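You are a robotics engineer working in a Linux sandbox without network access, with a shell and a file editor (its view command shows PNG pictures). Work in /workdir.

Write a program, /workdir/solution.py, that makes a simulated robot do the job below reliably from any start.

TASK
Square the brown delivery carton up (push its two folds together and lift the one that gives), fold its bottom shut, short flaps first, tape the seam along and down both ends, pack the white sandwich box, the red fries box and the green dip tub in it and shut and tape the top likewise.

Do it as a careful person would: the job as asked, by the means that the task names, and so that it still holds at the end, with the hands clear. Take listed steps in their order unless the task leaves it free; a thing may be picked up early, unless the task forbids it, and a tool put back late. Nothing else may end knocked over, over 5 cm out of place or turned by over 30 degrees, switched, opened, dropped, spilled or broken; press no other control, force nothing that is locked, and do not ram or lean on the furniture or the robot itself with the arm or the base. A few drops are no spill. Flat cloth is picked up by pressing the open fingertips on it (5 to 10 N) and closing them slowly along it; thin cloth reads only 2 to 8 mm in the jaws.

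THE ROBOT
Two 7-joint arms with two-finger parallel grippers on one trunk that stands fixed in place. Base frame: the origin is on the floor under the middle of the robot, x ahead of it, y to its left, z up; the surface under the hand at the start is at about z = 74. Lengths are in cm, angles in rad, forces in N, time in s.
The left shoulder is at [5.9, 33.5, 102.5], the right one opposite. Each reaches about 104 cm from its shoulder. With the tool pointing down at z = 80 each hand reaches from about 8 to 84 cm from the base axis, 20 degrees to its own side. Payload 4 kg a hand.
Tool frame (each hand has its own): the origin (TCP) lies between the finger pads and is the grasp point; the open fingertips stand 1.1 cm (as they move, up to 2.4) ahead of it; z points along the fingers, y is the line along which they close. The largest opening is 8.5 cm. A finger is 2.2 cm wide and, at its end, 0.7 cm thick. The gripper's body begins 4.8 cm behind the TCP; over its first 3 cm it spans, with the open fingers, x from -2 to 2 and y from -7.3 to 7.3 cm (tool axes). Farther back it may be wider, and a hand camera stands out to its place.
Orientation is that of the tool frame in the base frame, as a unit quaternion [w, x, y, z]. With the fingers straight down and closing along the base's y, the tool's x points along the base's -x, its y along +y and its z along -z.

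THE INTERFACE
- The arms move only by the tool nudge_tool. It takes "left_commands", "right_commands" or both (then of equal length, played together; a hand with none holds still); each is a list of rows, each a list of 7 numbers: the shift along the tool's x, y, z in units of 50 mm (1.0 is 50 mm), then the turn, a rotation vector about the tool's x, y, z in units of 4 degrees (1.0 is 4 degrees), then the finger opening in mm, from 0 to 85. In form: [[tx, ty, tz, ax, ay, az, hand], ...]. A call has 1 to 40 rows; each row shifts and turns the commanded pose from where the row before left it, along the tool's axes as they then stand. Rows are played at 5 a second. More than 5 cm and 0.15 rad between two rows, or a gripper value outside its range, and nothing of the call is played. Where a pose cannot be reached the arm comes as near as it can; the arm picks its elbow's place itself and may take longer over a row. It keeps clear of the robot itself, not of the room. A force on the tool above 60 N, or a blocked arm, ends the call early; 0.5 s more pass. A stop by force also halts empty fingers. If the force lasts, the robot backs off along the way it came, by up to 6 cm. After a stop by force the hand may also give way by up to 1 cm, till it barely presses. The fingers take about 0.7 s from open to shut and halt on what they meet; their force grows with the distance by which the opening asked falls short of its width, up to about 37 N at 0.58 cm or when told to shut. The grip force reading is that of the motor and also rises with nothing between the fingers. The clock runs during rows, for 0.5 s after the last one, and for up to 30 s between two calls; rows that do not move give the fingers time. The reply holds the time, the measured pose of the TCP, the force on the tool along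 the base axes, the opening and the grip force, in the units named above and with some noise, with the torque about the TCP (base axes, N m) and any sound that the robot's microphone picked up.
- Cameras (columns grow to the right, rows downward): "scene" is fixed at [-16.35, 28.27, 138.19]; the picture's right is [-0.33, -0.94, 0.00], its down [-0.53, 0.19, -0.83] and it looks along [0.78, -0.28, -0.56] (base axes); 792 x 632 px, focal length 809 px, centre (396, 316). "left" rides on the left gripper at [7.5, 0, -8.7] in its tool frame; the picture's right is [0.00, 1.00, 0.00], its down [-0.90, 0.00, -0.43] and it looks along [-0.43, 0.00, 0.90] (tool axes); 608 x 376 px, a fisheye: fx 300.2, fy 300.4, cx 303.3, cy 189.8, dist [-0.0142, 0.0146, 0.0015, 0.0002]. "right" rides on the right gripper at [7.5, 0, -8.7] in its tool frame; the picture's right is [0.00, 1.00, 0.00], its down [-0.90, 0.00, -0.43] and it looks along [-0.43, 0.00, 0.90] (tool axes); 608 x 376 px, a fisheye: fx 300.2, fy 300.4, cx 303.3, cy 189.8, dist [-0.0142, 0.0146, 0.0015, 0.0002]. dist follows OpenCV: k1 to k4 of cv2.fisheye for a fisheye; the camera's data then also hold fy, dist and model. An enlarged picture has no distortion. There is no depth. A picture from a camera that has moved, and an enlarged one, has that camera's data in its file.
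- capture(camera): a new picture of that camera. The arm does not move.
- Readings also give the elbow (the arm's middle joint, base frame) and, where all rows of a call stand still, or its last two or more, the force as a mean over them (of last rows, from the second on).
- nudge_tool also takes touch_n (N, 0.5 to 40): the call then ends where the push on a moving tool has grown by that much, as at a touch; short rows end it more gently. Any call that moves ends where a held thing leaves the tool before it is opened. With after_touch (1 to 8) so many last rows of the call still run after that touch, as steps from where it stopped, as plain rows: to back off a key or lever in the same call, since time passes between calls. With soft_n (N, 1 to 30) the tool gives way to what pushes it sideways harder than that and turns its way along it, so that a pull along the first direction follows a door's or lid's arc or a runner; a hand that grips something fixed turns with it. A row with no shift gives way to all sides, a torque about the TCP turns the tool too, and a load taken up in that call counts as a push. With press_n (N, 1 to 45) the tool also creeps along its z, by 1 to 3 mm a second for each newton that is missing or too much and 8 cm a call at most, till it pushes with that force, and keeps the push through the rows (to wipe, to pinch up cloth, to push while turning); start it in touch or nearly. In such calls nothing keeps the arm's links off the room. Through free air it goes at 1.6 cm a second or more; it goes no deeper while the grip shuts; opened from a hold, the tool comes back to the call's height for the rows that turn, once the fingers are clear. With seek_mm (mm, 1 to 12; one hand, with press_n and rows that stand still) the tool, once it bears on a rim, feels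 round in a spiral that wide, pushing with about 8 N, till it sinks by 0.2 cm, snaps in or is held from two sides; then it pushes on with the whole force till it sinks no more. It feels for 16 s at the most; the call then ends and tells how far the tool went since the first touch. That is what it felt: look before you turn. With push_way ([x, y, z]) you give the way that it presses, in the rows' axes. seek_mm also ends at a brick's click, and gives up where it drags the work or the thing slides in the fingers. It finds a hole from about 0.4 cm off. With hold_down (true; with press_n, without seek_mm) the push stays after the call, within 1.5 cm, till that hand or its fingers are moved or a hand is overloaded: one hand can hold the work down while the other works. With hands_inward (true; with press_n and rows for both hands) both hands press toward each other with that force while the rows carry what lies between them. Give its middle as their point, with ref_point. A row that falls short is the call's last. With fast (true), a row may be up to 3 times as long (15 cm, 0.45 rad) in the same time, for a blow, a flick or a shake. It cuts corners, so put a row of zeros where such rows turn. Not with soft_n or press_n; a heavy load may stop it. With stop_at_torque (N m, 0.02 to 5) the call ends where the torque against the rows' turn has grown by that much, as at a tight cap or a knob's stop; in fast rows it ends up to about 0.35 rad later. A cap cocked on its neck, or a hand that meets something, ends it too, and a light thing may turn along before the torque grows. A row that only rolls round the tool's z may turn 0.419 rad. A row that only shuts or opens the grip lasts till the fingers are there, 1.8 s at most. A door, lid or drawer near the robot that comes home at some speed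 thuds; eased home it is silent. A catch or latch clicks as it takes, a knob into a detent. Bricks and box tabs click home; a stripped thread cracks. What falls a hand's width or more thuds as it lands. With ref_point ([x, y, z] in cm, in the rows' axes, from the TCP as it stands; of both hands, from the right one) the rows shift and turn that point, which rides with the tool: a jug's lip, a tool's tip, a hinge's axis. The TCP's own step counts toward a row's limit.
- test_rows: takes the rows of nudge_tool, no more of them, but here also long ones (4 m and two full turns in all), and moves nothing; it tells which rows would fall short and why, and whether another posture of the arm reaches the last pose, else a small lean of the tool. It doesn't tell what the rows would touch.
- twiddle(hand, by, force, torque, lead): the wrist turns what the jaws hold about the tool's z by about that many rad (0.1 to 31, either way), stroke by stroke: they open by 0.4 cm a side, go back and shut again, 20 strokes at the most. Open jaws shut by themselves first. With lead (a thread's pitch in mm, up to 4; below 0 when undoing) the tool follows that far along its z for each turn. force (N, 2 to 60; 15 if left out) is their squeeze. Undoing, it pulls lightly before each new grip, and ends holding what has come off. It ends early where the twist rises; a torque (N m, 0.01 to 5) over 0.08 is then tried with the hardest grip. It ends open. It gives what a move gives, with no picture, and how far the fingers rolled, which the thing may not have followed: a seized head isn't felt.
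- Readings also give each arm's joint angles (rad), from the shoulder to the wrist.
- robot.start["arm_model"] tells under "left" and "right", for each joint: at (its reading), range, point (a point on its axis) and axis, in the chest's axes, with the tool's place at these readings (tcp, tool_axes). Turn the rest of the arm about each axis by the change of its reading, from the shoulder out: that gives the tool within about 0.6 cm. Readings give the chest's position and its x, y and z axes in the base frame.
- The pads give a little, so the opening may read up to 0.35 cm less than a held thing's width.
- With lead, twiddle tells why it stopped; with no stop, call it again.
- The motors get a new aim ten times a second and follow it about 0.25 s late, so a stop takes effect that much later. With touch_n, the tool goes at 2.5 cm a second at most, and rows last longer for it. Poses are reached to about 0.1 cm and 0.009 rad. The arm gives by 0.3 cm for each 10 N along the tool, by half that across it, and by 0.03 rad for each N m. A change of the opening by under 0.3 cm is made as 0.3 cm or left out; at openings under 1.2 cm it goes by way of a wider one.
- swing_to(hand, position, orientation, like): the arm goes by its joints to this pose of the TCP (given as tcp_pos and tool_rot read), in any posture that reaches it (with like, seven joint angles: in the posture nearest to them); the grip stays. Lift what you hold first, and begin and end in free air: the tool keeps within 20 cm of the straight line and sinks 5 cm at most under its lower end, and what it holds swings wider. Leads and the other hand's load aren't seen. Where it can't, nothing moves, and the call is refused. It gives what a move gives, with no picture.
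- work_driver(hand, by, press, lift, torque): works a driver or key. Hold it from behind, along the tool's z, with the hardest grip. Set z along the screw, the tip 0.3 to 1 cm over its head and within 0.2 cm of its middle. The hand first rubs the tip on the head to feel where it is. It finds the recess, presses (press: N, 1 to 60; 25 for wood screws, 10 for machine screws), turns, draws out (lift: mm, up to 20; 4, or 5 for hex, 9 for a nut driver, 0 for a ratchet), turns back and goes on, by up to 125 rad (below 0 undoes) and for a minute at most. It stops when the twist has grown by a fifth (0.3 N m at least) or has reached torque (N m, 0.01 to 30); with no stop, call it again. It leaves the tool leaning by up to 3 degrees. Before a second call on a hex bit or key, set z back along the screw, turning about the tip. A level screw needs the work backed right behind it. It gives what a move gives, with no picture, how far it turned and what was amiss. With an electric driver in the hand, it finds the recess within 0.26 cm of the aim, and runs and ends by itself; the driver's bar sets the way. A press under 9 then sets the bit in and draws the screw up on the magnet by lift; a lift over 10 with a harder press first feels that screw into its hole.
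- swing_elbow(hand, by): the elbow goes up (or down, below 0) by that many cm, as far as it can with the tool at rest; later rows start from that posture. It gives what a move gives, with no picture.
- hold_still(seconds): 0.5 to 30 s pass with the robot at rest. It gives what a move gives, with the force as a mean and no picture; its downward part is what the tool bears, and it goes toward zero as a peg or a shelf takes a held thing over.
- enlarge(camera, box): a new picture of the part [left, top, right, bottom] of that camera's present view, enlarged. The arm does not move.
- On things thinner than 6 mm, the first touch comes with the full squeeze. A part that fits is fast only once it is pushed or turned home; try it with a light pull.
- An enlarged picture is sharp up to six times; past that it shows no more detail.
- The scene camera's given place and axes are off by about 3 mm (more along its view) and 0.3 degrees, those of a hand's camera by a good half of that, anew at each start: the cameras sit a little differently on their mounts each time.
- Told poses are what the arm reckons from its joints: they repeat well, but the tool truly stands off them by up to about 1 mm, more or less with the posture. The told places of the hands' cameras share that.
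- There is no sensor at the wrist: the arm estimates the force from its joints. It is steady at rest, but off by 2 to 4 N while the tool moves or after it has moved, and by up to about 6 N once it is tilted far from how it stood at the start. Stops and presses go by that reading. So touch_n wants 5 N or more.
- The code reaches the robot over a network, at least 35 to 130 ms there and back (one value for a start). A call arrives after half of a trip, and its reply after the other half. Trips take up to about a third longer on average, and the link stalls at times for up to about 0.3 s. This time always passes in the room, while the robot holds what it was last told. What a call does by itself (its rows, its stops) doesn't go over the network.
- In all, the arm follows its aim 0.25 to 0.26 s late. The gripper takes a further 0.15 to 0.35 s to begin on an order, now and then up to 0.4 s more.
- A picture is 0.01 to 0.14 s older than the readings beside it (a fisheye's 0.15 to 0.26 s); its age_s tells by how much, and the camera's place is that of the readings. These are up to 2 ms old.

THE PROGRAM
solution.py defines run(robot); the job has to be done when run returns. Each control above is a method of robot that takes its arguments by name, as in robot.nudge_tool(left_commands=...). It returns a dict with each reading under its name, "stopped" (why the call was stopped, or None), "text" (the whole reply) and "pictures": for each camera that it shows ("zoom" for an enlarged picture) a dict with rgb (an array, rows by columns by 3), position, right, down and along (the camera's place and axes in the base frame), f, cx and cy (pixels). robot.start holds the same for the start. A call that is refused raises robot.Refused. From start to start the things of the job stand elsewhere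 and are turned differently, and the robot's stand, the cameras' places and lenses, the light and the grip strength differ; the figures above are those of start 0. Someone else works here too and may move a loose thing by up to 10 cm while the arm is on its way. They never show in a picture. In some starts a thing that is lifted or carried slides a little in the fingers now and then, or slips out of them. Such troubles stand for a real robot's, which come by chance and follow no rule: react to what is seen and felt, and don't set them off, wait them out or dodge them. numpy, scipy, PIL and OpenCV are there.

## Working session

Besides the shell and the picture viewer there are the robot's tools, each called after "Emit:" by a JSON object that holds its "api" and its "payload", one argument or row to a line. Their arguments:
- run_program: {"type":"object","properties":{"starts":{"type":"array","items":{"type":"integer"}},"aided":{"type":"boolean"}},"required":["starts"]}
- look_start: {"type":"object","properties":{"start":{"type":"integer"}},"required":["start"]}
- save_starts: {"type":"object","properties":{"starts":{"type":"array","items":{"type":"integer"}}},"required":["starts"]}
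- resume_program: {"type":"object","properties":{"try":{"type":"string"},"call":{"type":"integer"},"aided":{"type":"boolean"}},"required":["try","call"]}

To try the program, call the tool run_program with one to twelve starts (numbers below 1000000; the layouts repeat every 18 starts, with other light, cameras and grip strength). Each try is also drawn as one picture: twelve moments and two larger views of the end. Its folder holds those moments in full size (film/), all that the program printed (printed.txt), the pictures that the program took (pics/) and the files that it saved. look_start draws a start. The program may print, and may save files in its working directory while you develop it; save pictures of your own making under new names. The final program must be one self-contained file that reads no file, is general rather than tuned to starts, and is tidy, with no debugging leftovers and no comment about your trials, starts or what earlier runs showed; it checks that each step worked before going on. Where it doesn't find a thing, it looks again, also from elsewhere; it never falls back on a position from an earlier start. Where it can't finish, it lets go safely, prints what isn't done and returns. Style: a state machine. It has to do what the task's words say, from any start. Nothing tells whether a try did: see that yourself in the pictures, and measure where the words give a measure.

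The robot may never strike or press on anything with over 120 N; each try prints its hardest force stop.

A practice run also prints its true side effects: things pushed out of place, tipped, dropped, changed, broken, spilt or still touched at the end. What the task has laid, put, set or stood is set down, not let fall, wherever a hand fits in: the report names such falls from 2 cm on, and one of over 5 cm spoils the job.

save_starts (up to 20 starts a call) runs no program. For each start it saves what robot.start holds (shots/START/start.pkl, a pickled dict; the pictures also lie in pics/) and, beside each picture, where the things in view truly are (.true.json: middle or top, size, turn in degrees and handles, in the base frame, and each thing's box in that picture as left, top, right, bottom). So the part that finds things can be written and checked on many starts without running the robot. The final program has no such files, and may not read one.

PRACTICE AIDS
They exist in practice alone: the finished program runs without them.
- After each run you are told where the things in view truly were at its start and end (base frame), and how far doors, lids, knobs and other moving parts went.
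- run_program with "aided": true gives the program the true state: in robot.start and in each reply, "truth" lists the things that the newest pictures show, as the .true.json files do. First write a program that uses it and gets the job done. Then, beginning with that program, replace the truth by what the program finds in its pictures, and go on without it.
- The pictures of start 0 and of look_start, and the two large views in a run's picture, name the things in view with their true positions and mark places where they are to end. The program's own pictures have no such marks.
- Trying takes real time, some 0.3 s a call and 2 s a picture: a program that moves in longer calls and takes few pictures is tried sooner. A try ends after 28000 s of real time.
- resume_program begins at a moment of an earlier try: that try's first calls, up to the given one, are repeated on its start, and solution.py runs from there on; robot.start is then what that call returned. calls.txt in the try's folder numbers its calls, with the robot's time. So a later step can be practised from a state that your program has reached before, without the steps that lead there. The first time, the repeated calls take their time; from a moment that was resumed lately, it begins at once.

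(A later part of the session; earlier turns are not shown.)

```bash
cd /workdir && cat src/30_eyes.py
```

```text
# ------------------------------------------------------------------------------ models of the things
# A model maps a colour to the convex solids that show it; a solid is an array of points on its edges.

def prism(outline, depth, cuts=3):
    """The solid that a polygon sweeps along a vector."""
    ring = np.concatenate([np.linspace(a, b, cuts, endpoint=False) for a, b in zip(outline, np.roll(outline, -1, 0))])
    return np.concatenate([ring, ring + depth])


def block(length, width, low, high, middle=(0, 0)):
    corners = [vec(middle[0] + i * length / 2, middle[1] + j * width / 2, low) for i, j in ((1, 1), (-1, 1), (-1, -1), (1, -1))]
    return prism(np.array(corners), (high - low) * Z)


def drum(*rims):
    """A round solid from pairs of radius and height."""
    return np.array([vec(r * c, r * s, z) for r, z in rims for c, s in map(cos_sin, range(0, 360, 15))])


def carton_model(shape):
    c, s = cos_sin(shape.shear)
    top = vec(17 * c, 0, 0.4 + 17 * s)
    folds = [vec(-12.2, 0, -8.7), vec(12.2, 0, -8.7), vec(12.2, 0, -8.7) + top, vec(-12.2, 0, -8.7) + top]
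    near, far = (shape.near, shape.far) if shape.turns == BOTTOM_UP else (shape.far, shape.near)
    upper = (near, shape.short, far, shape.short)
    ends = {-1: upper if shape.turns <= BOTTOM_UP else (90,) * 4, 1: upper if shape.turns == UPRIGHT else (0,) * 4}
    panels = []
    for index, (a, b) in enumerate(zip(folds, folds[1:] + folds[:1])):
        along = unit(b - a)
        inward = np.cross(along, Y)
        rim = HALF_WALL * Y
        panels.append(prism(np.array([a - rim, b - rim, b + rim, a + rim]) - 0.2 * inward, 0.4 * inward, 6))
        for end, angles in ends.items():
            c, s = cos_sin(angles[index])
            reach, normal = FLAP * (c * end * Y + s * inward), c * inward - s * end * Y
            p, q = a + end * rim + 0.5 * along, b + end * rim - 0.5 * along
            panels.append(prism(np.array([p, q, q + reach, p + reach]) - 0.2 * normal, 0.4 * normal, 6))
    stance = Pose(MIDDLE[shape.turns] * Z, rot(X, -90 * shape.turns))
    return {'brown': [stance.point(panel) for panel in panels]}


MODELS = {GUN: {'red': [block(13, 2.2, -1.4, 1.4, (-12.5, -2.8)), drum((3.6, 2.5))], 'warm': [drum((5.4, -2.4), (5.4, 2.4))]},
          SANDWICH: {'print': [np.vstack([block(12.8, 5.0, 4.3, 4.3), block(9, 5.4, 2.4, 2.6)])]},
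          FRIES: {'red': [block(10.5, 5.4, 0, 4.0)]},
          TUB: {'green': [drum((2.1, 0), (2.6, 3.4), (2.6, 3.8))]}}


# ------------------------------------------------------------------------------------------ seeing

def square(size):
    return np.ones((size, size), np.uint8)


def filled(mask, gap=3):
    """The convex hulls of a mask's patches, taken across small gaps."""
    mask = cv2.morphologyEx(mask.astype(np.uint8), cv2.MORPH_CLOSE, square(gap))
    for outline in cv2.findContours(mask, cv2.RETR_EXTERNAL, cv2.CHAIN_APPROX_SIMPLE)[0]:
        cv2.fillConvexPoly(mask, cv2.convexHull(outline), 1)
    return mask > 0


def colour_maps(rgb, scale):
    """For each of the things' colours a map, 1 where it shows and -1 where not; scale is in pixels a cm."""
    image = cv2.GaussianBlur(rgb.astype(np.float32), (0, 0), 0.8)
    high, low = image.max(2), image.min(2)
    grey = (high - low < 0.24 * high) & (high > 70) & (high < 245)
    cast = np.median(image[grey] / image[grey].mean(1, keepdims=True), 0) if grey.sum() > 2000 else np.ones(3)
    burnt = np.clip((image - 240) / 12, 0, 1).max(2, keepdims=True)
    r, g, b = np.moveaxis(np.log((image + 6) / (cast + burnt * (1 - cast))), 2, 0)
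    redness, yellowness = r - g, g - b
    brown = (yellowness > np.where(g > np.log(252), 0.07, 0.17)) & (redness > -0.04) & (redness < 1.1 * yellowness + 0.05)
    red = (redness > 0.3) & (redness > 2 * yellowness)
    green = (redness < -0.15) & (yellowness > 0.12)
    pinkness = (redness - 0.8 * excess(yellowness)).astype(np.float32)
    paper = cv2.dilate(low, square(7)) > 0.5 * np.percentile(low, 85)
    paper &= cv2.dilate(cv2.morphologyEx(filled(red).astype(np.uint8), cv2.MORPH_OPEN, square(int(2 * scale))), square(9)) == 0
    ink = cv2.morphologyEx(excess(pinkness), cv2.MORPH_TOPHAT, square(9)) * paper * high
    strokes = (ink > 5) & (cv2.blur(ink, (int(scale),) * 2) > 1.8)
    masks = {'brown': brown, 'warm': brown | red, 'red': filled(red), 'green': filled(green), 'print': filled(strokes, int(1.3 * scale) | 1)}
    return {colour: mask.astype(np.float32) * 2 - 1 for colour, mask in masks.items()}


class View:
    """A picture without lens distortion, and for each colour a map: 1 seen, -1 not there, 0 hidden."""

    def __init__(self, picture, arms):
        axes = np.column_stack([picture['right'], picture['down'], picture['along']])
        self.camera = Pose(np.array(picture['position'], float), axes)
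        self.rgb, self.f = np.ascontiguousarray(picture['rgb']), picture['f']
        self.centre, self.weight = np.array([picture['cx'], picture['cy']]) - 0.5, 0.4
        masks = colour_maps(self.rgb, np.clip(0.8 * self.f * max(-axes[2, 2], 0.6) / max(self.camera.p[2] - TABLE - 5, 1), 5, 16))
        if picture.get('model') == 'fisheye':
            lens = np.array([[self.f, 0, self.centre[0]], [0, picture['fy'], self.centre[1]], [0, 0, 1]])
            self.f, self.centre, self.weight = 260, np.array([400.0, 240.0]), 1.0
            plain = np.array([[260, 0, 400], [0, 260, 240], [0, 0, 1.0]])
            maps = cv2.fisheye.initUndistortRectifyMap(lens, np.array(picture['dist'], float), np.eye(3), plain, (800, 480), cv2.CV_32FC1)
            self.rgb = cv2.remap(self.rgb, *maps, cv2.INTER_LINEAR)
            masks = {colour: cv2.remap(mask, *maps, cv2.INTER_LINEAR) for colour, mask in masks.items()}
        self.size = self.rgb.shape[:2]
        self.robot = self._balls(np.vstack([arms.balls(hand) for hand in HANDS]))
        held = self._balls(np.vstack([placed(arms.load(hand), arms.pose(hand)) for hand in HANDS]))
        self.maps = {colour: np.where(held | self.robot & (mask < 0), 0, mask) for colour, mask in masks.items()}

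    def project(self, points):
        """Pixels and depths."""
        local = self.camera.local(points)
        return self.centre + self.f * local[..., :2] / np.maximum(local[..., 2:], 0.1), local[..., 2]

    def sample(self, image, points):
        pixels = self.project(points)[0].astype(np.float32)
        return cv2.remap(image, pixels.reshape(-1, *pixels.shape[-2:]), None, cv2.INTER_LINEAR).reshape(pixels.shape[:-1])

    def outline(self, solids, pose):
        mask = np.zeros(self.size, np.uint8)
        for solid in solids:
            pixels, depth = self.project(pose.point(solid))
            if np.count_nonzero(depth > 1.5) > 2:
                cv2.fillConvexPoly(mask, cv2.convexHull((16 * pixels[depth > 1.5]).astype(np.int32)), 1, shift=4)
        return mask

    def score(self, model, pose):
        return self.weight * sum(cv2.sumElems(cv2.copyTo(self.maps[colour], self.outline(solids, pose)))[0]
                                 for colour, solids in model.items())

    def _balls(self, balls):
        mask = np.zeros(self.size, np.uint8)
        shell = np.array([unit(vec(*p)) for p in product((-1, 0, 1), repeat=3) if any(p)])
        for centre, radius in zip(balls[:, :3], balls[:, 3]):
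            if self.camera.local(centre)[2] > 2 * radius or np.linalg.norm(centre - self.camera.p) > 16:
                mask |= self.outline([1.08 * radius * shell], Pose(centre, np.eye(3)))
        return mask > 0


def refine(views, model, pose, step=2.0, finest=0.06):
    """Slide and turn a model on the table till it covers the most of its colours."""
    def score(trial):
        return sum(view.score(model, trial) for view in views)

    radius = max(np.hypot(solid[:, 0], solid[:, 1]).max() for solids in model.values() for solid in solids)
    moves = sorted((m for m in product((-1, 0, 1), repeat=3) if 0 < np.abs(m).sum() < 3), key=lambda m: np.abs(m).sum())
    best = score(pose)
    for _ in range(200):
        for x, y, turn in moves:
            trial = pose @ Pose(vec(x, y, 0) * step, rot(Z, 80 * turn * step / radius))
            value = score(trial)
            if value > best:
                best, pose = value, trial
                break
        else:
            step /= 2
            if step < finest:
                break
    return pose, best


def agreement(views, model, pose):
    """Share of the model's outline that has its colours, share of the rim round it that has not, pixels seen."""
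    totals = np.zeros((len(model), 4))
    for view, (index, (colour, solids)) in product(views, enumerate(model.items())):
        inner, evidence = view.outline(solids, pose), view.maps[colour]
        rim = cv2.dilate(inner, square(15)) > cv2.dilate(inner, square(7))
        totals[index] += [view.weight * np.count_nonzero(sign * evidence[part] > 0.1) for part in (inner > 0, rim) for sign in (1, -1)]
    hits, misses, spilt, clear = totals.T
    return (hits / (hits + misses + 1)).min(), clear[0] / (spilt[0] + clear[0] + 1), hits[0]


def search(views, model, middle, radius, yaws, spacing, keep=6):
    """The best few places on a grid round the middle, judged by points inside the model."""
    span = np.arange(-radius, radius + 0.01, spacing)
    grid = middle + np.stack(np.meshgrid(span, span, [0.0]), -1)[:, :, 0]
    rng = np.random.default_rng(0)
    points = {colour: np.concatenate([rng.dirichlet(np.full(len(solid), 2 / len(solid)), 36 // len(solids) + 1) @ solid for solid in solids])
              for colour, solids in model.items()}
    colour, inner = next(iter(points.items()))
    near = np.max([view.sample(view.maps[colour], grid + inner[:, 2].mean() * Z) for view in views], 0)
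    places = grid[cv2.dilate(near, square(5)) > 0][:30000]
    if not len(places):
        return []
    scores = np.array([sum(view.sample(view.maps[colour], places[:, None] + inner @ rot(Z, yaw).T).sum(1)
                           for view in views for colour, inner in points.items()) for yaw in yaws])
    found = []
    while len(found) < keep and np.isfinite(scores.max()):
        turn, index = np.unravel_index(scores.argmax(), scores.shape)
        found.append(Pose(places[index], rot(Z, yaws[turn])))
        scores[:, np.linalg.norm(places - places[index], axis=1) < 5] = -np.inf
    return found


def best_fit(views, model, starts):
    """The fit from any of the starting places that the pictures bear out best, and its agreement."""
    def merit(pose):
        inner, rim, pixels = agreement(views, model, pose)
        return (inner + rim) * min(1, pixels / 150) + 0.03 * np.log(pixels + 1)

    pose = max((refine(views, model, start, 1.0, 0.3)[0] for start in starts), key=merit)
    pose = refine(views, model, pose, 0.4)[0]
    return pose, agreement(views, model, pose)


class Eyes:
    """Finds the things in the three cameras' pictures."""

    def __init__(self, robot, arms):
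        self.robot, self.arms = robot, arms
        self.views, self.taken = {}, None

    def look(self):
        """The views of the moment. A camera behind the tape gun shows nothing else."""
        if self.taken is not self.arms.reading:
            self.views, self.taken = {}, self.arms.reading
        cameras = [name for name in ('scene', *HANDS) if self.arms.carrying.get(name) != GUN]
        for name in cameras:
            if name not in self.views:
                self.views[name] = View(self.robot.capture(camera=name)['pictures'][name], self.arms)
        return [self.views[name] for name in cameras]

    def find(self, model, middle, radius, yaws, spacing, guess=None):
        """Where a model fits, or None; a guess that fits well saves the search."""
        views = self.look()
        if guess:
            pose, (inner, rim, pixels) = best_fit(views, model, [guess])
            if inner > 0.85 and rim > 0.8 and pixels > 1000:
                return pose
        starts = search(views, model, middle, radius, yaws, spacing) + [guess] * bool(guess)
        if starts:
            pose, (inner, rim, pixels) = best_fit(views, model, starts)
            if inner > 0.68 and rim > 0.65 and pixels > 150:
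                return pose
        return None

    def survey(self):
        """All the things that are in view."""
        middle, found = vec(65, -10, TABLE), {}
        found[CARTON] = self.find(carton_model(Shape(LYING, FLAT)), middle, 45, np.arange(-150, 10, 10), 2.5)
        found[GUN] = self.find(MODELS[GUN], middle + GUN_HEIGHT * Z, 70, np.arange(-80, 120, 10), 1.2)
        for name in (FRIES, TUB, SANDWICH):
            near = found.get(FRIES)
            found[name] = self.find(MODELS[name], near.p if near else middle + BOARD * Z, 22 if near else 70,
                                    [0] if name == TUB else np.arange(0, 180, 20), 1.2)
        return {name: pose for name, pose in found.items() if pose}

    def table_edge(self, flat):
        """The table's near edge, as a pose whose y leads onto the table."""
        views = self.look()
        brightness = [np.log(cv2.GaussianBlur(view.rgb.max(2).astype(np.float32), (0, 0), 1) + 8) for view in views]
        depths = np.arange(-32, -9, 0.25)
        strip = np.stack(np.meshgrid(np.arange(-40.0, 40), depths, [0.0]), -1)[:, :, 0]
        options = []
        for turn in range(-24, 25):
            frame, steps = flat @ Pose(0 * X, rot(Z, turn)), 0
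            for view, image in zip(views, brightness):
                seen = np.abs(view.sample(view.maps['brown'], frame.point(strip))) > 0.99
                values = view.sample(image, frame.point(strip))
                steps = steps + (np.clip(values[6:] - values[:-6], -0.4, 0.6) * seen[6:] * seen[:-6]).sum(1)
            steps = np.convolve(steps, np.ones(5), 'same')
            options.append((steps.max(), frame @ Pose(depths[steps.argmax() + 3] * Y, np.eye(3))))
        return max(options, key=lambda option: option[0])[1]

    def carton(self, guess, shape):
        return self.find(carton_model(shape), guess.p, 14, guess.yaw + np.arange(-30, 31, 10), 2.0, guess)

    def likeliest(self, box, shapes):
        views = self.look()
        fits = {shape: refine(views, carton_model(shape), box, 2.0, 0.1) for shape in shapes}
        shape = max(shapes, key=lambda shape: fits[shape][1])
        return shape, fits[shape][0]

    def taped(self, box, deck):
        return True

    def gun(self, guess):
        return self.find(MODELS[GUN], guess.p, 15, guess.yaw + np.arange(-60, 61, 10), 1.0, guess)

    def food(self, name, guess):
        yaws = guess.yaw + np.arange(-90, 90, 15) if name != TUB else [guess.yaw]
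        return self.find(MODELS[name], guess.p, 15, yaws, 1.0, guess)

    def inside(self, name, box):
        return True
```

```bash
cd /workdir && cat src/40_poses.py src/50_job.py
```

```text
# ---------------------------------------------------------------- tool poses, in the carton's axes

def fingertips(axes, point, corner):
    """Shut fingers with one corner or edge of their end at the point."""
    return Pose(point - axes @ vec(1.1 * corner[0], 0.7 * corner[1], 2.3), axes, 0)


def pushing(axes, point, push):
    """Shut fingers with the part of their end that leads a push at the point."""
    return fingertips(axes, point, np.clip(8 * push @ axes, -1, 1))


def at_fold(side, x, z, lean, tilt=25):
    """A fingertip's corner against the left (-1) or right (1) end of the carton as it is squared."""
    return fingertips(rot(X, tilt) @ rot(Y, side * lean) @ aimed(-Z, Y), vec(x, 0, z), (-1, -side))


def fold_posture(flat):
    """Lean and tilt with which the right hand reaches the flat's right fold."""
    postures = [(10, 25), (10, 35), (10, 45), (6, 45), (2, 45), (-3, 45), (-3, 52)]
    return next((p for p in postures if stretch('right', flat @ at_fold(1, 31, 4, *p)) < REACH - 1), postures[-1])


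def at_left_wall(angle):
    """A fingertip low on the left wall of the lying carton, whose walls stand at the angle."""
    c, s = cos_sin(angle)
    return at_fold(-1, -12 + 4 * c - 0.4 * s, 0.4 + 4 * s + 0.4 * c, np.interp(angle, [90, 135], [45, 70]))


def at_right_wall(angle, tilt):
    c, s = cos_sin(angle)
    return at_fold(1, 12 + 15.2 * c + 0.4 * s, 0.4 + 15.2 * s - 0.4 * c, 16, tilt)


def least_tilt(box, pose, reach=REACH - 3):
    """The least tilt toward the robot with which the right arm reaches a pose."""
    return next((tilt for tilt in range(25, 60, 5) if stretch('right', box @ pose(tilt)) < reach), 60)


def turner(middle, roll, gap):
    """Both left fingertips on the left wall, the hand rolled toward the robot about the carton's length."""
    c, s = cos_sin(55)
    inward = rot(X, roll) @ -Z
    axes = aimed(c * X + s * inward, -X)
    return Pose(middle - (HALF_LENGTH + gap) * X - axes @ vec(-1.1, 0, 1.87), axes, 60)


def pivot(middle, tilt, gap):
    """One right fingertip's corner on the right wall, for the carton to turn about."""
    axes = rot(X, tilt) @ rot(Y, 28) @ aimed(-Z, X) @ rot(Z, 12)
    return pushing(axes, middle + (HALF_LENGTH + gap) * X, -X)


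def at_short_flap(side, deck, angle):
    """Shut fingers behind a short flap that is folded in by the angle."""
    c, s = cos_sin(angle)
    along, push = vec(-side * s, 0, c), vec(-side * c, 0, -s)
    lean, tilt = np.interp(angle, [0, 60, 130], [12, 18, 12]), np.interp(angle, [0, 90], [28, 17])
    axes = rot(X, tilt) @ rot(Y, side * lean) @ aimed(-Z, X)
    return pushing(axes, vec(side * 12.15, 1.2, deck - 0.6) + 6.3 * along - 0.2 * push, push)


def on_short_flaps(deck, height):
    """Open fingers with a tip over each short flap, beside the far wall."""
    axes = rot(X, 12) @ aimed(-Z, Y)
    return Pose(vec(0, 5.7, deck + height) - 1.1 * axes[:, 2], axes, 85)


def at_long_flap(side, deck, angle, grip, back=0.0):
    """Fingers astride the left end of the near (-1) or far (1) long flap, folded in by the angle."""
    c, s = cos_sin(angle)
    along = vec(0, -side * s, c)
    place = vec(-11.8 - back, side * 8.7, deck - 0.2) + 6.6 * along
    return Pose(place, aimed(X - 0.27 * along, along), grip)


def on_long_flaps(deck, height, grip=80):
    """Open fingers with a tip over each long flap."""
    axes = rot(Y, -40) @ aimed(-Z, X)
    return Pose(vec(-5.5, 0, deck + height) - axes @ vec(-1.1, 0, 1.3), axes, grip)


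def beside_seam(deck, height):
    """Shut fingers on the far flap, out of the tape gun's way."""
    axes = rot(Z, -32) @ rot(Y, -47) @ aimed(-Z, X)
    return pushing(axes, vec(-6.5, 6.2, deck + height), -Z)


def watching(hand, deck):
    """A camera on the carton from beyond the hand's end of it."""
    if hand == 'left':
        return Pose(vec(-23, -2, deck + 7), aimed(vec(1, 0.1, -0.4), Z), 85)
    return Pose(vec(18, -5, deck + 12), rot(X, 25) @ rot(Y, 20) @ aimed(-Z, X), 85)


def overlooking(hand, point, hands):
    """In the base's axes: a camera high over the point; two hands keep apart."""
    axes = rot(Y, -30) @ aimed(-Z, X)
    return within_reach(hand, Pose(vec(point[0] - 6, point[1] - 14 * SIDE[hand] * (hands - 1), TABLE + 36), axes, 85))


def parked(hand):
    """In the base's axes: a hand out of the other's way."""
    return Pose(vec(42, -48 * SIDE[hand], TABLE + 36), rot(Y, -15) @ aimed(-Z, X))


def taping(x, z, lean):
    """The gun over the seam with its roller at the place, the handle leaning leftward by the angle."""
    axes = rot(Y, -lean) @ np.column_stack([-Z, X, -Y])
    return Pose(vec(x, 0, z) - axes @ ROLLER, axes)


def gun_grip(skew=0.0):
    """The tool on the handle, in the gun's axes."""
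    return Pose(GUN_GRIP, rot(Z, skew) @ aimed(X - Z, -X))


def gun_skew(gun):
    """The least skew of the fingers on the handle with which the right arm reaches it."""
    return min(range(-39, 40, 3), key=lambda skew: abs(skew) + 20 * excess(stretch('right', gun @ gun_grip(skew)) - REACH - 1))


def gun_rest(home):
    """The place nearest to the gun's own at which the right arm can lay it down."""
    def cost(place):
        distance, angle = place.gap(home)
        return distance ** 2 + (angle / 6) ** 2 + 30 * excess(stretch('right', place @ gun_grip()) - REACH - 0.5)

    middle = vec(-3.65, -0.9, 0)
    return min((home @ Pose(middle + vec(x, y, 0) - rot(Z, turn) @ middle, rot(Z, turn))
                for x, y, turn in product(range(-4, 5), range(-4, 5), range(-24, 25, 3)) if x * x + y * y <= 16), key=cost)


def food_grip(name, pitch, roll=0.0, skew=0.0):
    """The tool on a piece of food, in its axes: origin under its middle, x along its length."""
    along = 0.0 if name == TUB else min(0.18 * pitch - 2.2, 0.0)
    axes = rot(Z, skew) @ rot(X, roll) @ rot(Y, -pitch) @ aimed(-Z, X)
    return Pose(vec(along, 0, SIZE[name][2] - 0.8), axes)


def key_poses(turns):
    """The poses that stretch the arms most while the carton stands with one of its ends up."""
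    deck, middle = MIDDLE[turns] + 5.3, vec(0, 0, MIDDLE[turns])
    poses = [('left', turner(middle, -30, 3)), ('left', at_short_flap(-1, deck, 130)),
             ('left', at_long_flap(1, deck, 0, 0)), ('left', at_long_flap(-1, deck, 0, 0, 7)),
             ('left', on_long_flaps(deck, 8)), ('left', beside_seam(deck, 3)),
             ('right', pivot(middle, 35, 3)), ('right', at_short_flap(1, deck, -20)),
             ('right', on_short_flaps(deck, 8))]
    poses += [('right', taping(x, deck + z, lean) @ gun_grip()) for x, z, lean in ((16, -2, -32), (-14, -6, 58))]
    if turns == UPRIGHT:
        poses.append(('right', Pose(vec(4, -1, deck + 10), rot(X, 8) @ aimed(-Z, Y))))
    return poses


class Bench:
    """The free part of the table, and the choice of places on it."""

    SPOTS = [vec(-23.5, y, 0) for y in (-3, 1, 5, 9)]   # beside the carton, for handing food on

    def __init__(self, flat, edge, food):
        self.flat, self.edge = flat, edge
        points = np.array([place.p for place in food.values()])
        row = np.linalg.svd(points[:, :2] - points[:, :2].mean(0))[2][0]
        self.board = Pose.on_table(*points[:, :2].mean(0), heading(row))

    def room(self, points):
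        """Clearance from the table's edge, from the board and from what stands behind and right of the flat."""
        flat = self.flat.local(points)
        return np.minimum.reduce([self.edge.local(points)[..., 1], outside(self.board.local(points), 14.3, 9.3),
                                  18.5 - flat[..., 1], 31 - flat[..., 0]])

    def leaflet(self, points):
        """Distance of points from the space behind the flat, where the leaflet leans."""
        x, y, z = self.flat.local(points).T
        return np.maximum.reduce([0.55 * z - 0.83 * (y - 18.5), z - 27, np.abs(x - 9) - 24])

    def squaring_shift(self, flat):
        """How far the flat has to go to the right for the left hand to keep off the board."""
        hand = np.array([vec(x, y, 0) for x in range(-26, -11, 2) for y in (-9, -4, 2)])
        for shift in range(0, 10):
            if outside(self.board.local(flat.point(hand + shift * X)), 14.3, 9.3).min() > 0:
                return shift
        return 10

    def work_place(self, turns, food, with_spot=False):
        """Where the carton stands best for both arms."""
        x, y, yaw = (a.ravel() for a in np.meshgrid(np.arange(40., 80), np.arange(-40., 15), np.arange(-110., -20, 3)))
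        c, s = cos_sin(yaw)

        def at(p):
            return np.stack([x + c * p[0] - s * p[1], y + s * p[0] + c * p[1], np.full_like(x, TABLE + p[2])], -1)

        def tightest(middle, half_x, half_y):
            ring = [middle + vec(i * half_x, j * half_y, 0) for i, j in product((-1, 0, 1), repeat=2) if i or j]
            return np.min([self.room(at(point)) for point in ring], 0)

        cost = 0.002 * (yaw + 65) ** 2 + 3 * excess(3.5 - tightest(0 * X, HALF_LENGTH, HALF_WIDTH)) ** 2
        for hand, pose in key_poses(turns):
            own, other = (np.linalg.norm(at(pose.wrist) - SHOULDER[h], axis=1)
                          for h in (HANDS if hand == 'left' else HANDS[::-1]))
            cost += 0.1 * excess(own - 62) ** 2 + 2 * excess(own - 68) ** 2
            cost += 0.3 * excess(34 - own) ** 2 + 0.3 * excess(28 - other) ** 2
        for place in food.values():
            dx, dy = place.p[0] - x, place.p[1] - y
            distance = outside(np.stack([c * dx + s * dy, c * dy - s * dx], -1), HALF_LENGTH, HALF_WIDTH)
            cost += excess(14 - distance) ** 2
        if with_spot:
            cost += 2 * excess(2.5 - np.max([tightest(spot, 2.8, 6.8) for spot in self.SPOTS], 0)) ** 2
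        best = cost.argmin()
        return Pose.on_table(x[best], y[best], yaw[best])

    def spot(self, box):
        """The freest place beside the carton for a piece of food, its length across the carton."""
        ring = np.array([vec(2.8 * i, 6.8 * j, 0) for i, j in product((-1, 0, 1), repeat=2)])
        best = max(self.SPOTS, key=lambda spot: min(self.room(box.point(spot + ring)).min(), 4) - 0.02 * abs(spot[1]))
        return box @ Pose(best, rot(Z, 90))


def awkwardness(hand, tool, box):
    """What a tool pose costs in reach, in roll of the wrist and in nearness to the carton."""
    body = np.array([vec(9.8, 0, -8.4), vec(-5.4, 0, -10), vec(0, 7.4, -5), vec(0, -7.4, -5), vec(-4.5, 0, -18)])
    reach = stretch(hand, tool.moved(2 * Z))
    spin = abs(wrap(tool.yaw - heading(tool.wrist - SHOULDER[hand])))
    crowding = excess(2.5 - outside(box.local(tool.point(body)), HALF_LENGTH, HALF_WIDTH).min())
    beyond = excess(reach - REACH) + excess(FOLDED - reach) + excess(spin - 145)
    return 0.03 * spin + 8 * crowding + excess(reach - 66) ** 2 / 2 + excess(36 - reach) + (1000 + beyond) * (beyond > 0)


def choose_grip(hand, name, place, box, for_packing):
    """The most upright grip within reach, as the food's place (turned to suit) and the tool on it; or None."""
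    if name == TUB:
        turns, pitches, rolls, skews = range(0, 360, 15), [36] if for_packing else [15, 25, 36, 45], [0], [0]
    elif for_packing:
        turns, pitches, rolls, skews = (0, 180), (5, 0, 10, 15), (0, -4, 4, -8, 8), [0]
    else:
        turns, pitches, rolls, skews = (0, 180), range(0, 41, 5), range(-28, 29, 4), (0, -12, 12)
    options = []
    for turn, pitch, roll, skew in product(turns, pitches, rolls, skews):
        turned, grip = place @ Pose(0 * X, rot(Z, turn)), food_grip(name, pitch, roll, skew)
        cost = 0.3 * abs(pitch - 5) + abs(roll) + 0.6 * abs(skew) + awkwardness(hand, turned @ grip, box)
        options.append((cost, turned, grip))
    cost, *choice = min(options, key=lambda option: option[0])
    return choice if cost < 1000 else None
# --------------------------------------------------------------------------------------------- job

class Job:
    """The state machine. Each state does one step, checks it and returns the next state."""

    ATTEMPTS = 4

    def __init__(self, robot):
        self.robot = robot
        self.arms = Arms(robot, self.clearance)
        self.eyes = Eyes(robot, self.arms)
        self.box, self.shape = None, Shape(LYING, shear=FLAT)
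        self.bench = self.work = self.gun = self.gun_home = None
        self.food, self.taped = {}, set()
        self.setbacks = Counter()

    def run(self, state):
        while state:
            try:
                state = state()
            except (Trouble, self.robot.Refused) as trouble:
                print(f'{state.__name__}: {trouble}')
                state = self.recover(state, trouble)

    def recover(self, state, trouble):
        """Get clear of everything; then try the step again, or give up."""
        step = state.__name__, self.shape.turns, len(self.food)
        self.setbacks[step] += 1
        if isinstance(trouble, Slip) and trouble.thing == GUN:
            self.gun = Pose.on_table(*trouble.place.p[:2], self.gun.yaw, GUN_HEIGHT)
        elif isinstance(trouble, Slip):
            self.food[trouble.thing] = Pose.on_table(*trouble.place.p[:2], trouble.place.yaw)
        try:
            self.back_off()
        except (Trouble, self.robot.Refused) as trouble:
            print(f'back_off: {trouble}')
        if state == self.give_up:
            return None
        if self.setbacks[step] >= self.ATTEMPTS:
            return self.give_up
        if state in (self.tape, self.return_gun, self.inspect) and not self.arms.carrying['right']:
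            return self.fetch_gun
        return state

    # ------------------------------------------------------------------------------------- helpers

    @property
    def deck(self):
        return MIDDLE[self.shape.turns] + 5.3

    def clearance(self, points):
        """How far points are from the carton, from the leaflet and from what lies low on the table."""
        if not self.bench:
            return points[:, 2] - TABLE - 27
        corners = np.vstack(carton_model(self.shape)['brown'])
        beyond = np.abs(self.box.local(points) - (corners.max(0) + corners.min(0)) / 2) - np.ptp(corners, axis=0) / 2
        carton = np.linalg.norm(excess(beyond), axis=1) + np.minimum(beyond.max(1), 0)
        return np.minimum.reduce([carton, self.bench.leaflet(points), points[:, 2] - TABLE - 5])

    def lead(self, **order):
        """Arms.move with the ways given in the carton's axes."""
        for hand in set(HANDS) & set(order):
            order[hand] = [self.box @ pose for pose in listed(order[hand])]
        return self.arms.move(**order)

    def rise(self, *hands, height):
        """Lift hands that are lower to that height over the table."""
        aims = {hand: self.arms.aim[hand] for hand in hands if self.arms.aim[hand].p[2] < TABLE + height}
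        if aims:
            self.arms.move(**{hand: [within_reach(hand, aim.moved(share * (TABLE + height - aim.p[2]) * Z), REACH - 1)
                                     for share in (0.5, 1)] for hand, aim in aims.items()})

< truncated lines 316-440 >
...offset = {ON_ITS_SIDE: -2 * Y, UPRIGHT: 2 * Z}.get(turns, 0 * Z)

        def hands(box, *stages):
            """Both ways through stages of share of the way, lift and gap."""
            tilts = [least_tilt(place, lambda tilt: pivot((height + 4) * Z, tilt, 3)) for place, height in zip((box, goal), heights)]
            ways = {'left': [], 'right': []}
            for share, lift, gap in stages:
                c, s = cos_sin(share * angle)
                middle = (heights[0] * c + heights[1] * s + lift) * Z + rot(X, -share * angle) @ offset
                place = box.toward(goal, share)
                ways['left'].append(place @ turner(middle, 15 + angle * (0.5 - share), gap))
                ways['right'].append(place @ pivot(middle, tilts[0] + share * (tilts[1] - tilts[0]), gap))
            return ways

        def go(*stages, **order):
            self.arms.move(**hands(self.box, *stages), **order)

        aloft = [(share, 1.2 if angle else 2, -0.5) for share in np.linspace(0, 1, 13)]
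        self.box = self.close_in(CARTON, self.box, lambda guess: self.eyes.carton(guess, self.shape),
                                 lambda box: hands(box, (0, 4, 5), *aloft[::3], (1, 4, 5)))
        go((0, 0, 2), step=2)
        go((0, 0, -0.5), step=0.4, hold=3)
        if self.arms.spread(self.box) < 0.2:
            go((0, 0, 4), step=1)
            raise Trouble('the hands do not feel the carton')
        go(*aloft, step=1, turn=4)
        go((1, 0.1, -0.5), step=0.3, hold=2)
        go((1, 0.1, 1), step=0.4)
        go((1, 0.1, 4), (1, 4, 5), step=2, hold=1)
        self.box = goal

    def put_right(self):
        """Carry the carton back to the work place if it has left it. Tells whether it had."""
        distance, angle = self.box.gap(self.work)
        if distance > 4 or angle > 12:
            self.carry(self.work, 0)
            return True
        return False

    # ------------------------------------------------------------------------------------- folding

    def fold_short(self):
        """Press both short flaps in past level, so that they stay nearly flat."""
        deck, deepest = self.deck, 130 if self.shape.turns == BOTTOM_UP else 120

        def flaps(angles, shift=0 * X):
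            return {hand: [at_short_flap(SIDE[hand], deck, angle).moved(shift * vec(SIDE[hand], 1, 1)) for angle in angles]
                    for hand in HANDS}

        hovers = flaps([-20], vec(2, 0, 5))
        self.find_carton(**{hand: hovers[hand] + way for hand, way in flaps([0, 60, deepest]).items()})
        if self.put_right():
            return self.fold_short
        self.lead(step=2, **flaps([-20]))
        self.lead(step=1, **flaps(range(-10, deepest + 1, 10)))
        self.arms.wait(10)
        self.lead(step=1.2, **flaps(range(deepest - 10, 49, -10)))
        self.lead(step=2, **{hand: way + hovers[hand] for hand, way in flaps([20], 2 * Z).items()})
        self.watch()
        if not self.looks_like(self.shape._replace(short=77), self.shape._replace(short=20)):
            raise Trouble('the short flaps do not stay down')
        return self.fold_long

    def fold_long(self):
        """Crease the next long flap over the short ones, which the right hand holds down for the first."""
        arms, deck = self.arms, self.deck
        side, name = (-1, 'near') if self.shape.near < 30 else (1, 'far')
        rest = getattr(self.shape, name)

        def flap(angles, grip=0, back=0.0):
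            return [at_long_flap(side, deck, angle, grip, back) for angle in angles]

        holder = [on_short_flaps(deck, height) for height in (12, 3, -1.5)] if side < 0 else watching('right', deck)
        self.find_carton(left=flap([rest], 40, 7) + flap([rest, 75]), right=holder)
        if self.put_right():
            return self.fold_long
        self.lead(step=2, left=flap([rest], 40, 7) + flap([rest], 40))
        arms.set_fingers('left', 0)
        if not 0.1 < arms.width('left') < 0.9:
            raise Trouble(f'the fingers missed the {name} flap')
        if side < 0:
            self.lead(step=1.5, hold=2, right=holder)
        self.lead(left=flap(range(rest + 5, 46, 5)))
        if side < 0:
            self.lead(step=2, right=[holder[0], holder[0].moved(12 * X)])
        self.lead(left=flap(range(50, 76, 5)))
        arms.wait(8)
        self.lead(left=flap(range(70, 39, -5)))
        arms.set_fingers('left', 30)
        self.lead(hold=1, left=flap([40], 40, 7))
        if not self.looks_like(self.shape._replace(**{name: 38}), self.shape._replace(**{name: 5})):
            raise Trouble(f'the {name} flap has sprung back')
        return self.fold_long if self.shape.far < 30 else self.fetch_gun

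    # -------------------------------------------------------------------------------------- taping

    def fetch_gun(self):
        arms = self.arms

        def way(gun):
            skew = gun_skew(gun)
            grip = (gun @ gun_grip(skew)).opened(55 + 0.6 * abs(skew))
            return {'right': [grip.moved(height * Z) for height in (7, 4, 0)]}

        if not arms.carrying['right']:
            self.gun = self.close_in(GUN, self.gun, self.eyes.gun, way)
            self.gun_home = self.gun_home or self.gun
            arms.move(step=2, hold=1, right=way(self.gun)['right'][1:])
            arms.set_fingers('right', 0)
            if abs(arms.width('right') - HANDLE) > 0.25:
                arms.set_fingers('right', 70)
                raise Trouble('the fingers missed the handle')
            arms.carrying['right'], arms.held['right'] = GUN, gun_grip()
            arms.move(step=0.7, right=[within_reach('right', arms.aim['right'].moved(lift * Z), LADEN) for lift in (1, 3)])
        return self.return_gun if self.shape.turns in self.taped else self.tape

    def roller(self, *spots):
        """The tool's poses for spots of the gun's roller: its x, the gun's lean, its height over the carton's top."""
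        return [taping(x, self.deck + z, lean) @ self.arms.held['right'] for x, lean, z in spots]

    def tape(self):
        """Hold the long flaps shut and roll the tape up the right end, along the seam and down the left end."""
        deck = self.deck
        self.find_carton(left=[on_long_flaps(deck, 12), on_long_flaps(deck, 0), beside_seam(deck, 0)],
                         right=self.roller((22, -15, 1), (13, -32, -TAIL), (11, 8, 1), (-12, 28, 1), (-13, 58, -TAIL)))
        self.lead(step=2, left=[on_long_flaps(deck, 12), on_long_flaps(deck, 7)])
        self.lead(step=1, left=on_long_flaps(deck, 0))
        self.lead(step=0.4, hold=3, left=on_long_flaps(deck, -2.2))

        self.lead(step=1.5, right=self.roller((19, -32, -TAIL), (14.8, -32, -TAIL)))
        spot = self.roll(self.land(vec(14.5, -32, -TAIL), -X), -X, *[(0, 0, TAIL / 2 - 0.1)] * 2)
        self.lead(step=0.7, turn=5, right=self.roller(spot + (1.5, 7, 0.4), spot + (1.5, 22, 2.8), (11.4, 8, 2.6)))
        spot = self.roll(self.land(vec(11.4, 8, 2), -Z), -Z, *[(-2.8, 0, 0)] * 3)
        self.lead(step=0.7, left=on_long_flaps(deck, 2, 85))
        self.lead(left=[on_long_flaps(deck, 3, 0).moved(-3 * X), beside_seam(deck, 3)])
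        self.lead(step=0.5, hold=3, left=[beside_seam(deck, 0), beside_seam(deck, -1.5)])
        spot = self.roll(spot, -Z, *[(-3, 4, 0)] * 5)
        self.lead(step=0.7, turn=5, right=self.roller(spot + (-0.4, 2, 1.3), spot + (-3, 12, 1.1), (-15.2, 58, -1)))
        spot = self.roll(self.land(vec(-14.5, 58, -1), X), X, *[(0, 0, 0.5 - TAIL / 2)] * 2)
        self.cut_tape(spot)

        self.shape = Shape(self.shape.turns, short=90, near=90, far=90)
        self.taped.add(self.shape.turns)
        self.lead(step=1, left=beside_seam(deck, 4))
        self.lead(left=beside_seam(deck, 8).moved(-10 * X))
        return self.return_gun

    def pressing(self, push):
        """Whether the roller bears on the carton as hard as it may."""
        return -self.arms.force('right') @ self.box.R @ push > 12 or self.arms.width('right') > HANDLE + 0.12

    def land(self, spot, push):
        """Bring the roller onto the card till tape is heard to come off. Tells the spot at which it then is."""
        for _ in range(14):
            self.lead(step=0.5, hold=2, right=self.roller(spot))
            if self.pressing(push):
                return spot
            if 'rip' in self.arms.heard:
                return spot + 0.25 * push
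            spot = spot + 0.25 * push
        raise Trouble('the roller does not meet the carton')

    def roll(self, spot, push, *strokes):
        """Roll on by strokes, pressing just so hard that tape comes off in each."""
        for stroke in strokes:
            self.lead(step=0.6, hold=2, right=self.roller(spot, spot + stroke))
            spot = spot + stroke
            if self.pressing(push):
                spot = spot - 0.2 * push
            elif 'rip' not in self.arms.heard:
                spot = self.land(spot + 0.25 * push, push)
        return spot

    def cut_tape(self, spot):
        """Lean the blade onto the tape, then take the gun back over the carton."""
        for lean in (49, 45, 41, 37, 33):
            self.lead(turn=2, hold=2, right=self.roller((spot[0], lean, spot[2])))
            if self.arms.heard.endswith('snap'):
                break
        self.lead(step=0.7, right=self.roller((-16.5, lean, spot[2])))
        self.lead(right=self.roller((-17, 24, 4), (20, 0, 5)))

    def return_gun(self):
        arms = self.arms
        grip = gun_rest(self.gun_home) @ arms.held['right']
        arms.travel(right=[within_reach('right', grip.moved(7 * Z), LADEN), grip])
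        arms.move(step=1.2, right=[within_reach('right', grip.moved(2.5 * Z), LADEN), grip.moved(0.8 * Z)])
        arms.move(step=0.3, hold=2, right=grip)
        arms.carrying['right'] = None
        arms.set_fingers('right', 50)
        arms.move(step=1.5, hold=1, right=[grip.moved(3 * Z), within_reach('right', grip.moved(7 * Z), REACH)])
        self.gun = grip @ arms.held['right'].inverse()
        if not self.eyes.gun(self.gun):
            raise Trouble('the tape gun is not lying in its place')
        return self.inspect

    def inspect(self):
        """See that the flaps are shut and that the tape runs along the seam and down both ends."""
        self.watch()
        shut = self.looks_like(self.shape, Shape(self.shape.turns, short=77, near=38, far=38))
        if not shut or not self.eyes.taped(self.box, self.deck):
            self.taped.remove(self.shape.turns)
            raise Trouble('the tape does not cover the seam and both ends')
        if self.shape.turns == UPRIGHT:
            return self.finish
        far = any(not choose_grip('right', name, place, self.box, True) for name, place in self.food.items())
        self.work = self.bench.work_place(UPRIGHT, self.food, far)
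        return self.turn

    # ------------------------------------------------------------------------------------- packing

    def pack(self):
        """Put the next piece of food in; the left hand passes on what the right cannot reach."""
        arms, name = self.arms, next(iter(self.food))
        lowered, final = STOWAGE[name]

        def stowed(x, height, held=None):
            return Pose(vec(x, 0, FLOOR + height), rot(Z, 0 if name == TUB else 90)) @ (held or arms.held['right'])

        if not arms.carrying['right']:
            self.put_right()
            if arms.carrying['left'] or not choose_grip('right', name, self.food[name], self.box, True):
                self.pass_on(name)
            self.park('left')
            self.pick('right', name)
        self.find_carton(right=[stowed(lowered, 21), stowed(lowered, 0)])
        self.lead(step=1.5, right=[stowed(lowered, 21), stowed(lowered, 1)])
        self.lead(step=0.4, hold=2, right=[stowed(lowered, 0.4), stowed(final, 0.4), stowed(final, 0)])
        self.release('right')
        self.lead(step=2, hold=1, right=stowed(final, 21))
        if not self.eyes.inside(name, self.box):
            raise Trouble(f'the {name} is not in the carton')
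        del self.food[name]
        return self.pack if self.food else self.fold_short

    def park(self, hand):
        self.arms.travel(**{hand: parked(hand)})

    def pass_on(self, name):
        arms = self.arms
        if not arms.carrying['left']:
            arms.travel(right=within_reach('right', self.box @ watching('right', self.deck)))
            self.pick('left', name, 8)
        spot = self.bench.spot(self.box)
        turns = range(0, 360, 15) if name == TUB else (0, 180)
        spot = min((spot @ Pose(0 * X, rot(Z, turn)) for turn in turns),
                   key=lambda place: awkwardness('left', place @ arms.held['left'], self.box))
        tool = spot @ arms.held['left']
        arms.travel(left=[tool.moved(8 * Z), tool])
        arms.move(step=1.5, left=tool.moved(1 * Z))
        arms.move(step=0.3, hold=2, left=tool)
        self.release('left')
        arms.shift(step=2, left=8 * Z)
        self.food[name] = spot

    def pick(self, hand, name, lift=22):
        arms = self.arms

        def grip(place):
            choice = choose_grip(hand, name, place, self.box, hand == 'right')
            if not choice:
                self.food[name] = place
                raise Trouble(f'the {hand} hand does not reach the {name}')
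            return choice

        def way(place):
            turned, held = grip(place)
            return {hand: [(turned @ held).moved(height * Z).opened(78) for height in (8, 0)]}

        self.food[name] = self.close_in(name, self.food[name], lambda guess: self.eyes.food(name, guess), way)
        turned, held = grip(self.food[name])
        tool = turned @ held
        arms.travel(**{hand: [tool.moved(5 * Z), tool]})
        arms.move(step=1.5, hold=1, **{hand: tool})
        arms.set_fingers(hand, 10 * SIZE[name][1] / abs(held.R[1, 1]) - 5)
        if arms.reading[hand + '_finger_force'] < 8:
            arms.set_fingers(hand, 78)
            raise Trouble(f'the fingers missed the {name}')
        arms.carrying[hand], arms.held[hand] = name, held
        arms.shift(step=0.7, **{hand: 2 * Z})
        self.rise(hand, height=tool.p[2] - TABLE + lift)

    def release(self, hand):
        self.arms.carrying[hand] = None
        self.arms.set_fingers(hand, 10 * self.arms.width(hand) + 8)

    # -------------------------------------------------------------------------------------- ending

    def finish(self):
        self.arms.travel(**{hand: parked(hand) for hand in HANDS})
        print('The carton is packed and taped.')

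    def give_up(self):
        """Set down what the hands hold and tell what is left to do."""
        steps = {'squaring the carton': self.work, 'taping its bottom': BOTTOM_UP in self.taped,
                 'packing it': self.bench and not self.food, 'taping its top': UPRIGHT in self.taped}
        print('Not done: ' + (', '.join(step for step, done in steps.items() if not done) or 'tidying up'))


def run(robot):
    job = Job(robot)
    job.run(job.survey)
```

```bash
cd /workdir && sed -n 68,205p src/50_job.py
```

```text
        aims = {hand: self.arms.aim[hand] for hand in hands if self.arms.aim[hand].p[2] < TABLE + height}
        if aims:
            self.arms.move(**{hand: [within_reach(hand, aim.moved(share * (TABLE + height - aim.p[2]) * Z), REACH - 1)
                                     for share in (0.5, 1)] for hand, aim in aims.items()})

    def back_off(self):
        arms = self.arms
        arms.settle(*HANDS)
        for hand in HANDS:
            if not arms.carrying[hand]:
                arms.set_fingers(hand, min(85, 10 * arms.width(hand) + 10))
                arms.shift(step=1, **{hand: -2.5 * arms.aim[hand].R[:, 2] + Z})
        self.rise('left', height=self.deck + 14)
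        self.rise('right', height=self.deck + (28 if arms.carrying['right'] == GUN else 14))

    def close_in(self, name, place, find, ways, near=2.0):
        """Go to the start of the ways that suit a thing's place and look, till it is seen in that place."""
        for attempt in range(6):
            hovering = {hand: [within_reach(hand, way[0], REACH), *way[1:]] for hand, way in ways(place).items()}
            self.arms.travel(**hovering)
            seen = find(place)
            if seen and place.gap(seen)[0] < near and place.gap(seen)[1] < 4 * near:
                return seen
            place = seen or self.look_around(name, place, find, list(hovering))
            if name == CARTON:
                self.box = place
        raise Trouble(f'the {name} does not stay in one place')

    def look_around(self, name, place, find, hands):
        """Look for a thing again from higher up and from other sides."""
        for offset in (vec(-8, 0, 0), vec(-4, 9, 0), vec(-4, -9, 0)):
            self.arms.travel(**{hand: overlooking(hand, place.p + offset, len(hands)) for hand in hands})
            seen = find(place)
            if seen:
                return seen
        raise Trouble(f'the {name} is not to be seen')

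    def find_carton(self, near=2.0, **ways):
        """Go to the start of ways given in the carton's axes and see where it stands."""
        self.box = self.close_in(CARTON, self.box, lambda guess: self.eyes.carton(guess, self.shape),
                                 lambda box: {hand: [box @ pose for pose in listed(way)] for hand, way in ways.items()}, near)

    def watch(self):
        """Turn both hands' cameras on the carton."""
        self.arms.travel(**{hand: within_reach(hand, self.box @ watching(hand, self.deck)) for hand in HANDS})

    def looks_like(self, *shapes):
        """Take on the likeliest of the shapes and tell if it is the first."""
        self.shape, self.box = self.eyes.likeliest(self.box, shapes)
        return self.shape == shapes[0]

    # ------------------------------------------------------------------------- finding and squaring

    def survey(self):
        found = self.eyes.survey()
        for place in (vec(55, 15, 0), vec(62, -15, 0), vec(70, -35, 0), None):
            missing = [name for name in (CARTON, GUN, *SIZE) if name not in found]
            if not missing:
                break
            if place is None:
                raise Trouble('not found: ' + ', '.join(missing))
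            self.arms.travel(**{hand: overlooking(hand, place, 2) for hand in HANDS})
            found = {**found, **self.eyes.survey()}
        self.box, self.gun = found.pop(CARTON), found.pop(GUN)
        self.food = {name: found[name] for name in SIZE}
        self.bench = Bench(self.box, self.eyes.table_edge(self.box), self.food)
        return self.square

    def square(self):
        """Push the folds together, lift the right one, and work the creases till the walls stay square."""
        arms = self.arms
        self.looks_like(*(Shape(LYING, shear) for shear in (FLAT, 15, 30, 45, 60, 75, 90)))
        start = self.shape.shear

        def plan(flat):
            shift = self.bench.squaring_shift(flat) * excess(1 - start / 60)
            return shift, *fold_posture(flat), least_tilt(flat, lambda tilt: at_right_wall(80, tilt).moved(vec(shift + 1, 0, 2)), REACH)

        def folds(angle, gap=0.0):
            c, s = cos_sin(angle)
            slid = shift * np.clip((angle - 25) / 65, 0, 1)
            push = np.interp(angle, [FLAT, 15, 30, 50, 90], [0.6, 1.2, 0.9, 0.3, 0])
            return (at_fold(-1, slid - 11.8 - gap, np.interp(angle, [FLAT, 40, 90], [0.42, 0.45, 0.9]),
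                            np.interp(angle, [FLAT, 15, 40, 90], [12, 14, 16, 32])),
                    at_fold(1, slid + 12 + 17 * c - push + 1.3 * gap, 0.32 + 17 * s,
                            np.interp(angle, [15, 90], [lean, 16]), np.interp(angle, [30, 90], [tilt, wall_tilt])))

        shift, lean, tilt, wall_tilt = plan(self.box)
        left, right = folds(start, 1.5)
        self.find_carton(left=[left.moved(10 * Z), left, at_left_wall(135).moved(shift * X)],
                         right=[right.moved(10 * Z), right, folds(90)[1]])
        shift, lean, tilt, wall_tilt = plan(self.box)
        left, right = folds(start, 1.5)
        self.lead(step=2, hold=1, left=[left.moved(2.5 * Z), left], right=[right.moved(2.5 * Z), right])
        left, right = folds(start)
        self.lead(step=0.3, left=left, right=right)
        for angles in ((15, 20), (25, 30), (35, 40), (45, 50), range(55, 91, 5)):
            way = [folds(angle) for angle in angles if angle > start]
            if way:
                self.lead(step=0.7, left=[pair[0] for pair in way], right=[pair[1] for pair in way])
                if arms.squeeze(self.box) > 32:
                    raise Trouble('the folds do not give')
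        self.box, self.shape = self.box.moved(shift * self.box.R[:, 0]), Shape(LYING)
        self.lead(step=0.6, right=[at_right_wall(90, wall_tilt).moved(vec(1, 0, z)) for z in (1.5, 0)])
        angles = range(90, 136, 5)
        self.lead(step=0.8, left=[at_left_wall(a) for a in angles], right=[at_right_wall(a, wall_tilt) for a in angles])
        arms.wait(10)
        self.lead(step=1, right=[at_right_wall(angle, wall_tilt) for angle in range(130, 79, -10)])
        self.lead(step=1.5, right=[at_right_wall(80, wall_tilt).moved(vec(1, 0, z)) for z in (0, 3)])
        self.watch()
        if not self.looks_like(*(Shape(LYING, shear) for shear in (90, 60, 30, FLAT))):
            raise Trouble('the carton does not stay square')
        self.work = self.bench.work_place(BOTTOM_UP, self.food)
        return self.turn

    # ------------------------------------------------------------------------------------- turning

    def turn(self):
        """Give the carton a quarter turn away from the robot, on its way to the work place."""
        before = self.shape
        self.carry(self.box.toward(self.work, 0.5) if before.turns == BOTTOM_UP else self.work, 90)
        if not self.looks_like(Shape(before.turns + 1), before):
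            raise Trouble('the carton has not turned')
        return {BOTTOM_UP: self.fold_short, ON_ITS_SIDE: self.turn, UPRIGHT: self.pack}[self.shape.turns]

    def carry(self, goal, angle):
        """Take the carton between both hands and set it down at the goal, turned by 0 or 90 degrees."""
        turns = self.shape.turns
        heights = MIDDLE[turns], MIDDLE[turns + angle // 90]
        offset = {ON_ITS_SIDE: -2 * Y, UPRIGHT: 2 * Z}.get(turns, 0 * Z)

        def hands(box, *stages):
            """Both ways through stages of share of the way, lift and gap."""
            tilts = [least_tilt(place, lambda tilt: pivot((height + 4) * Z, tilt, 3)) for place, height in zip((box, goal), heights)]
            ways = {'left': [], 'right': []}
            for share, lift, gap in stages:
                c, s = cos_sin(share * angle)
                middle = (heights[0] * c + heights[1] * s + lift) * Z + rot(X, -share * angle) @ offset
```

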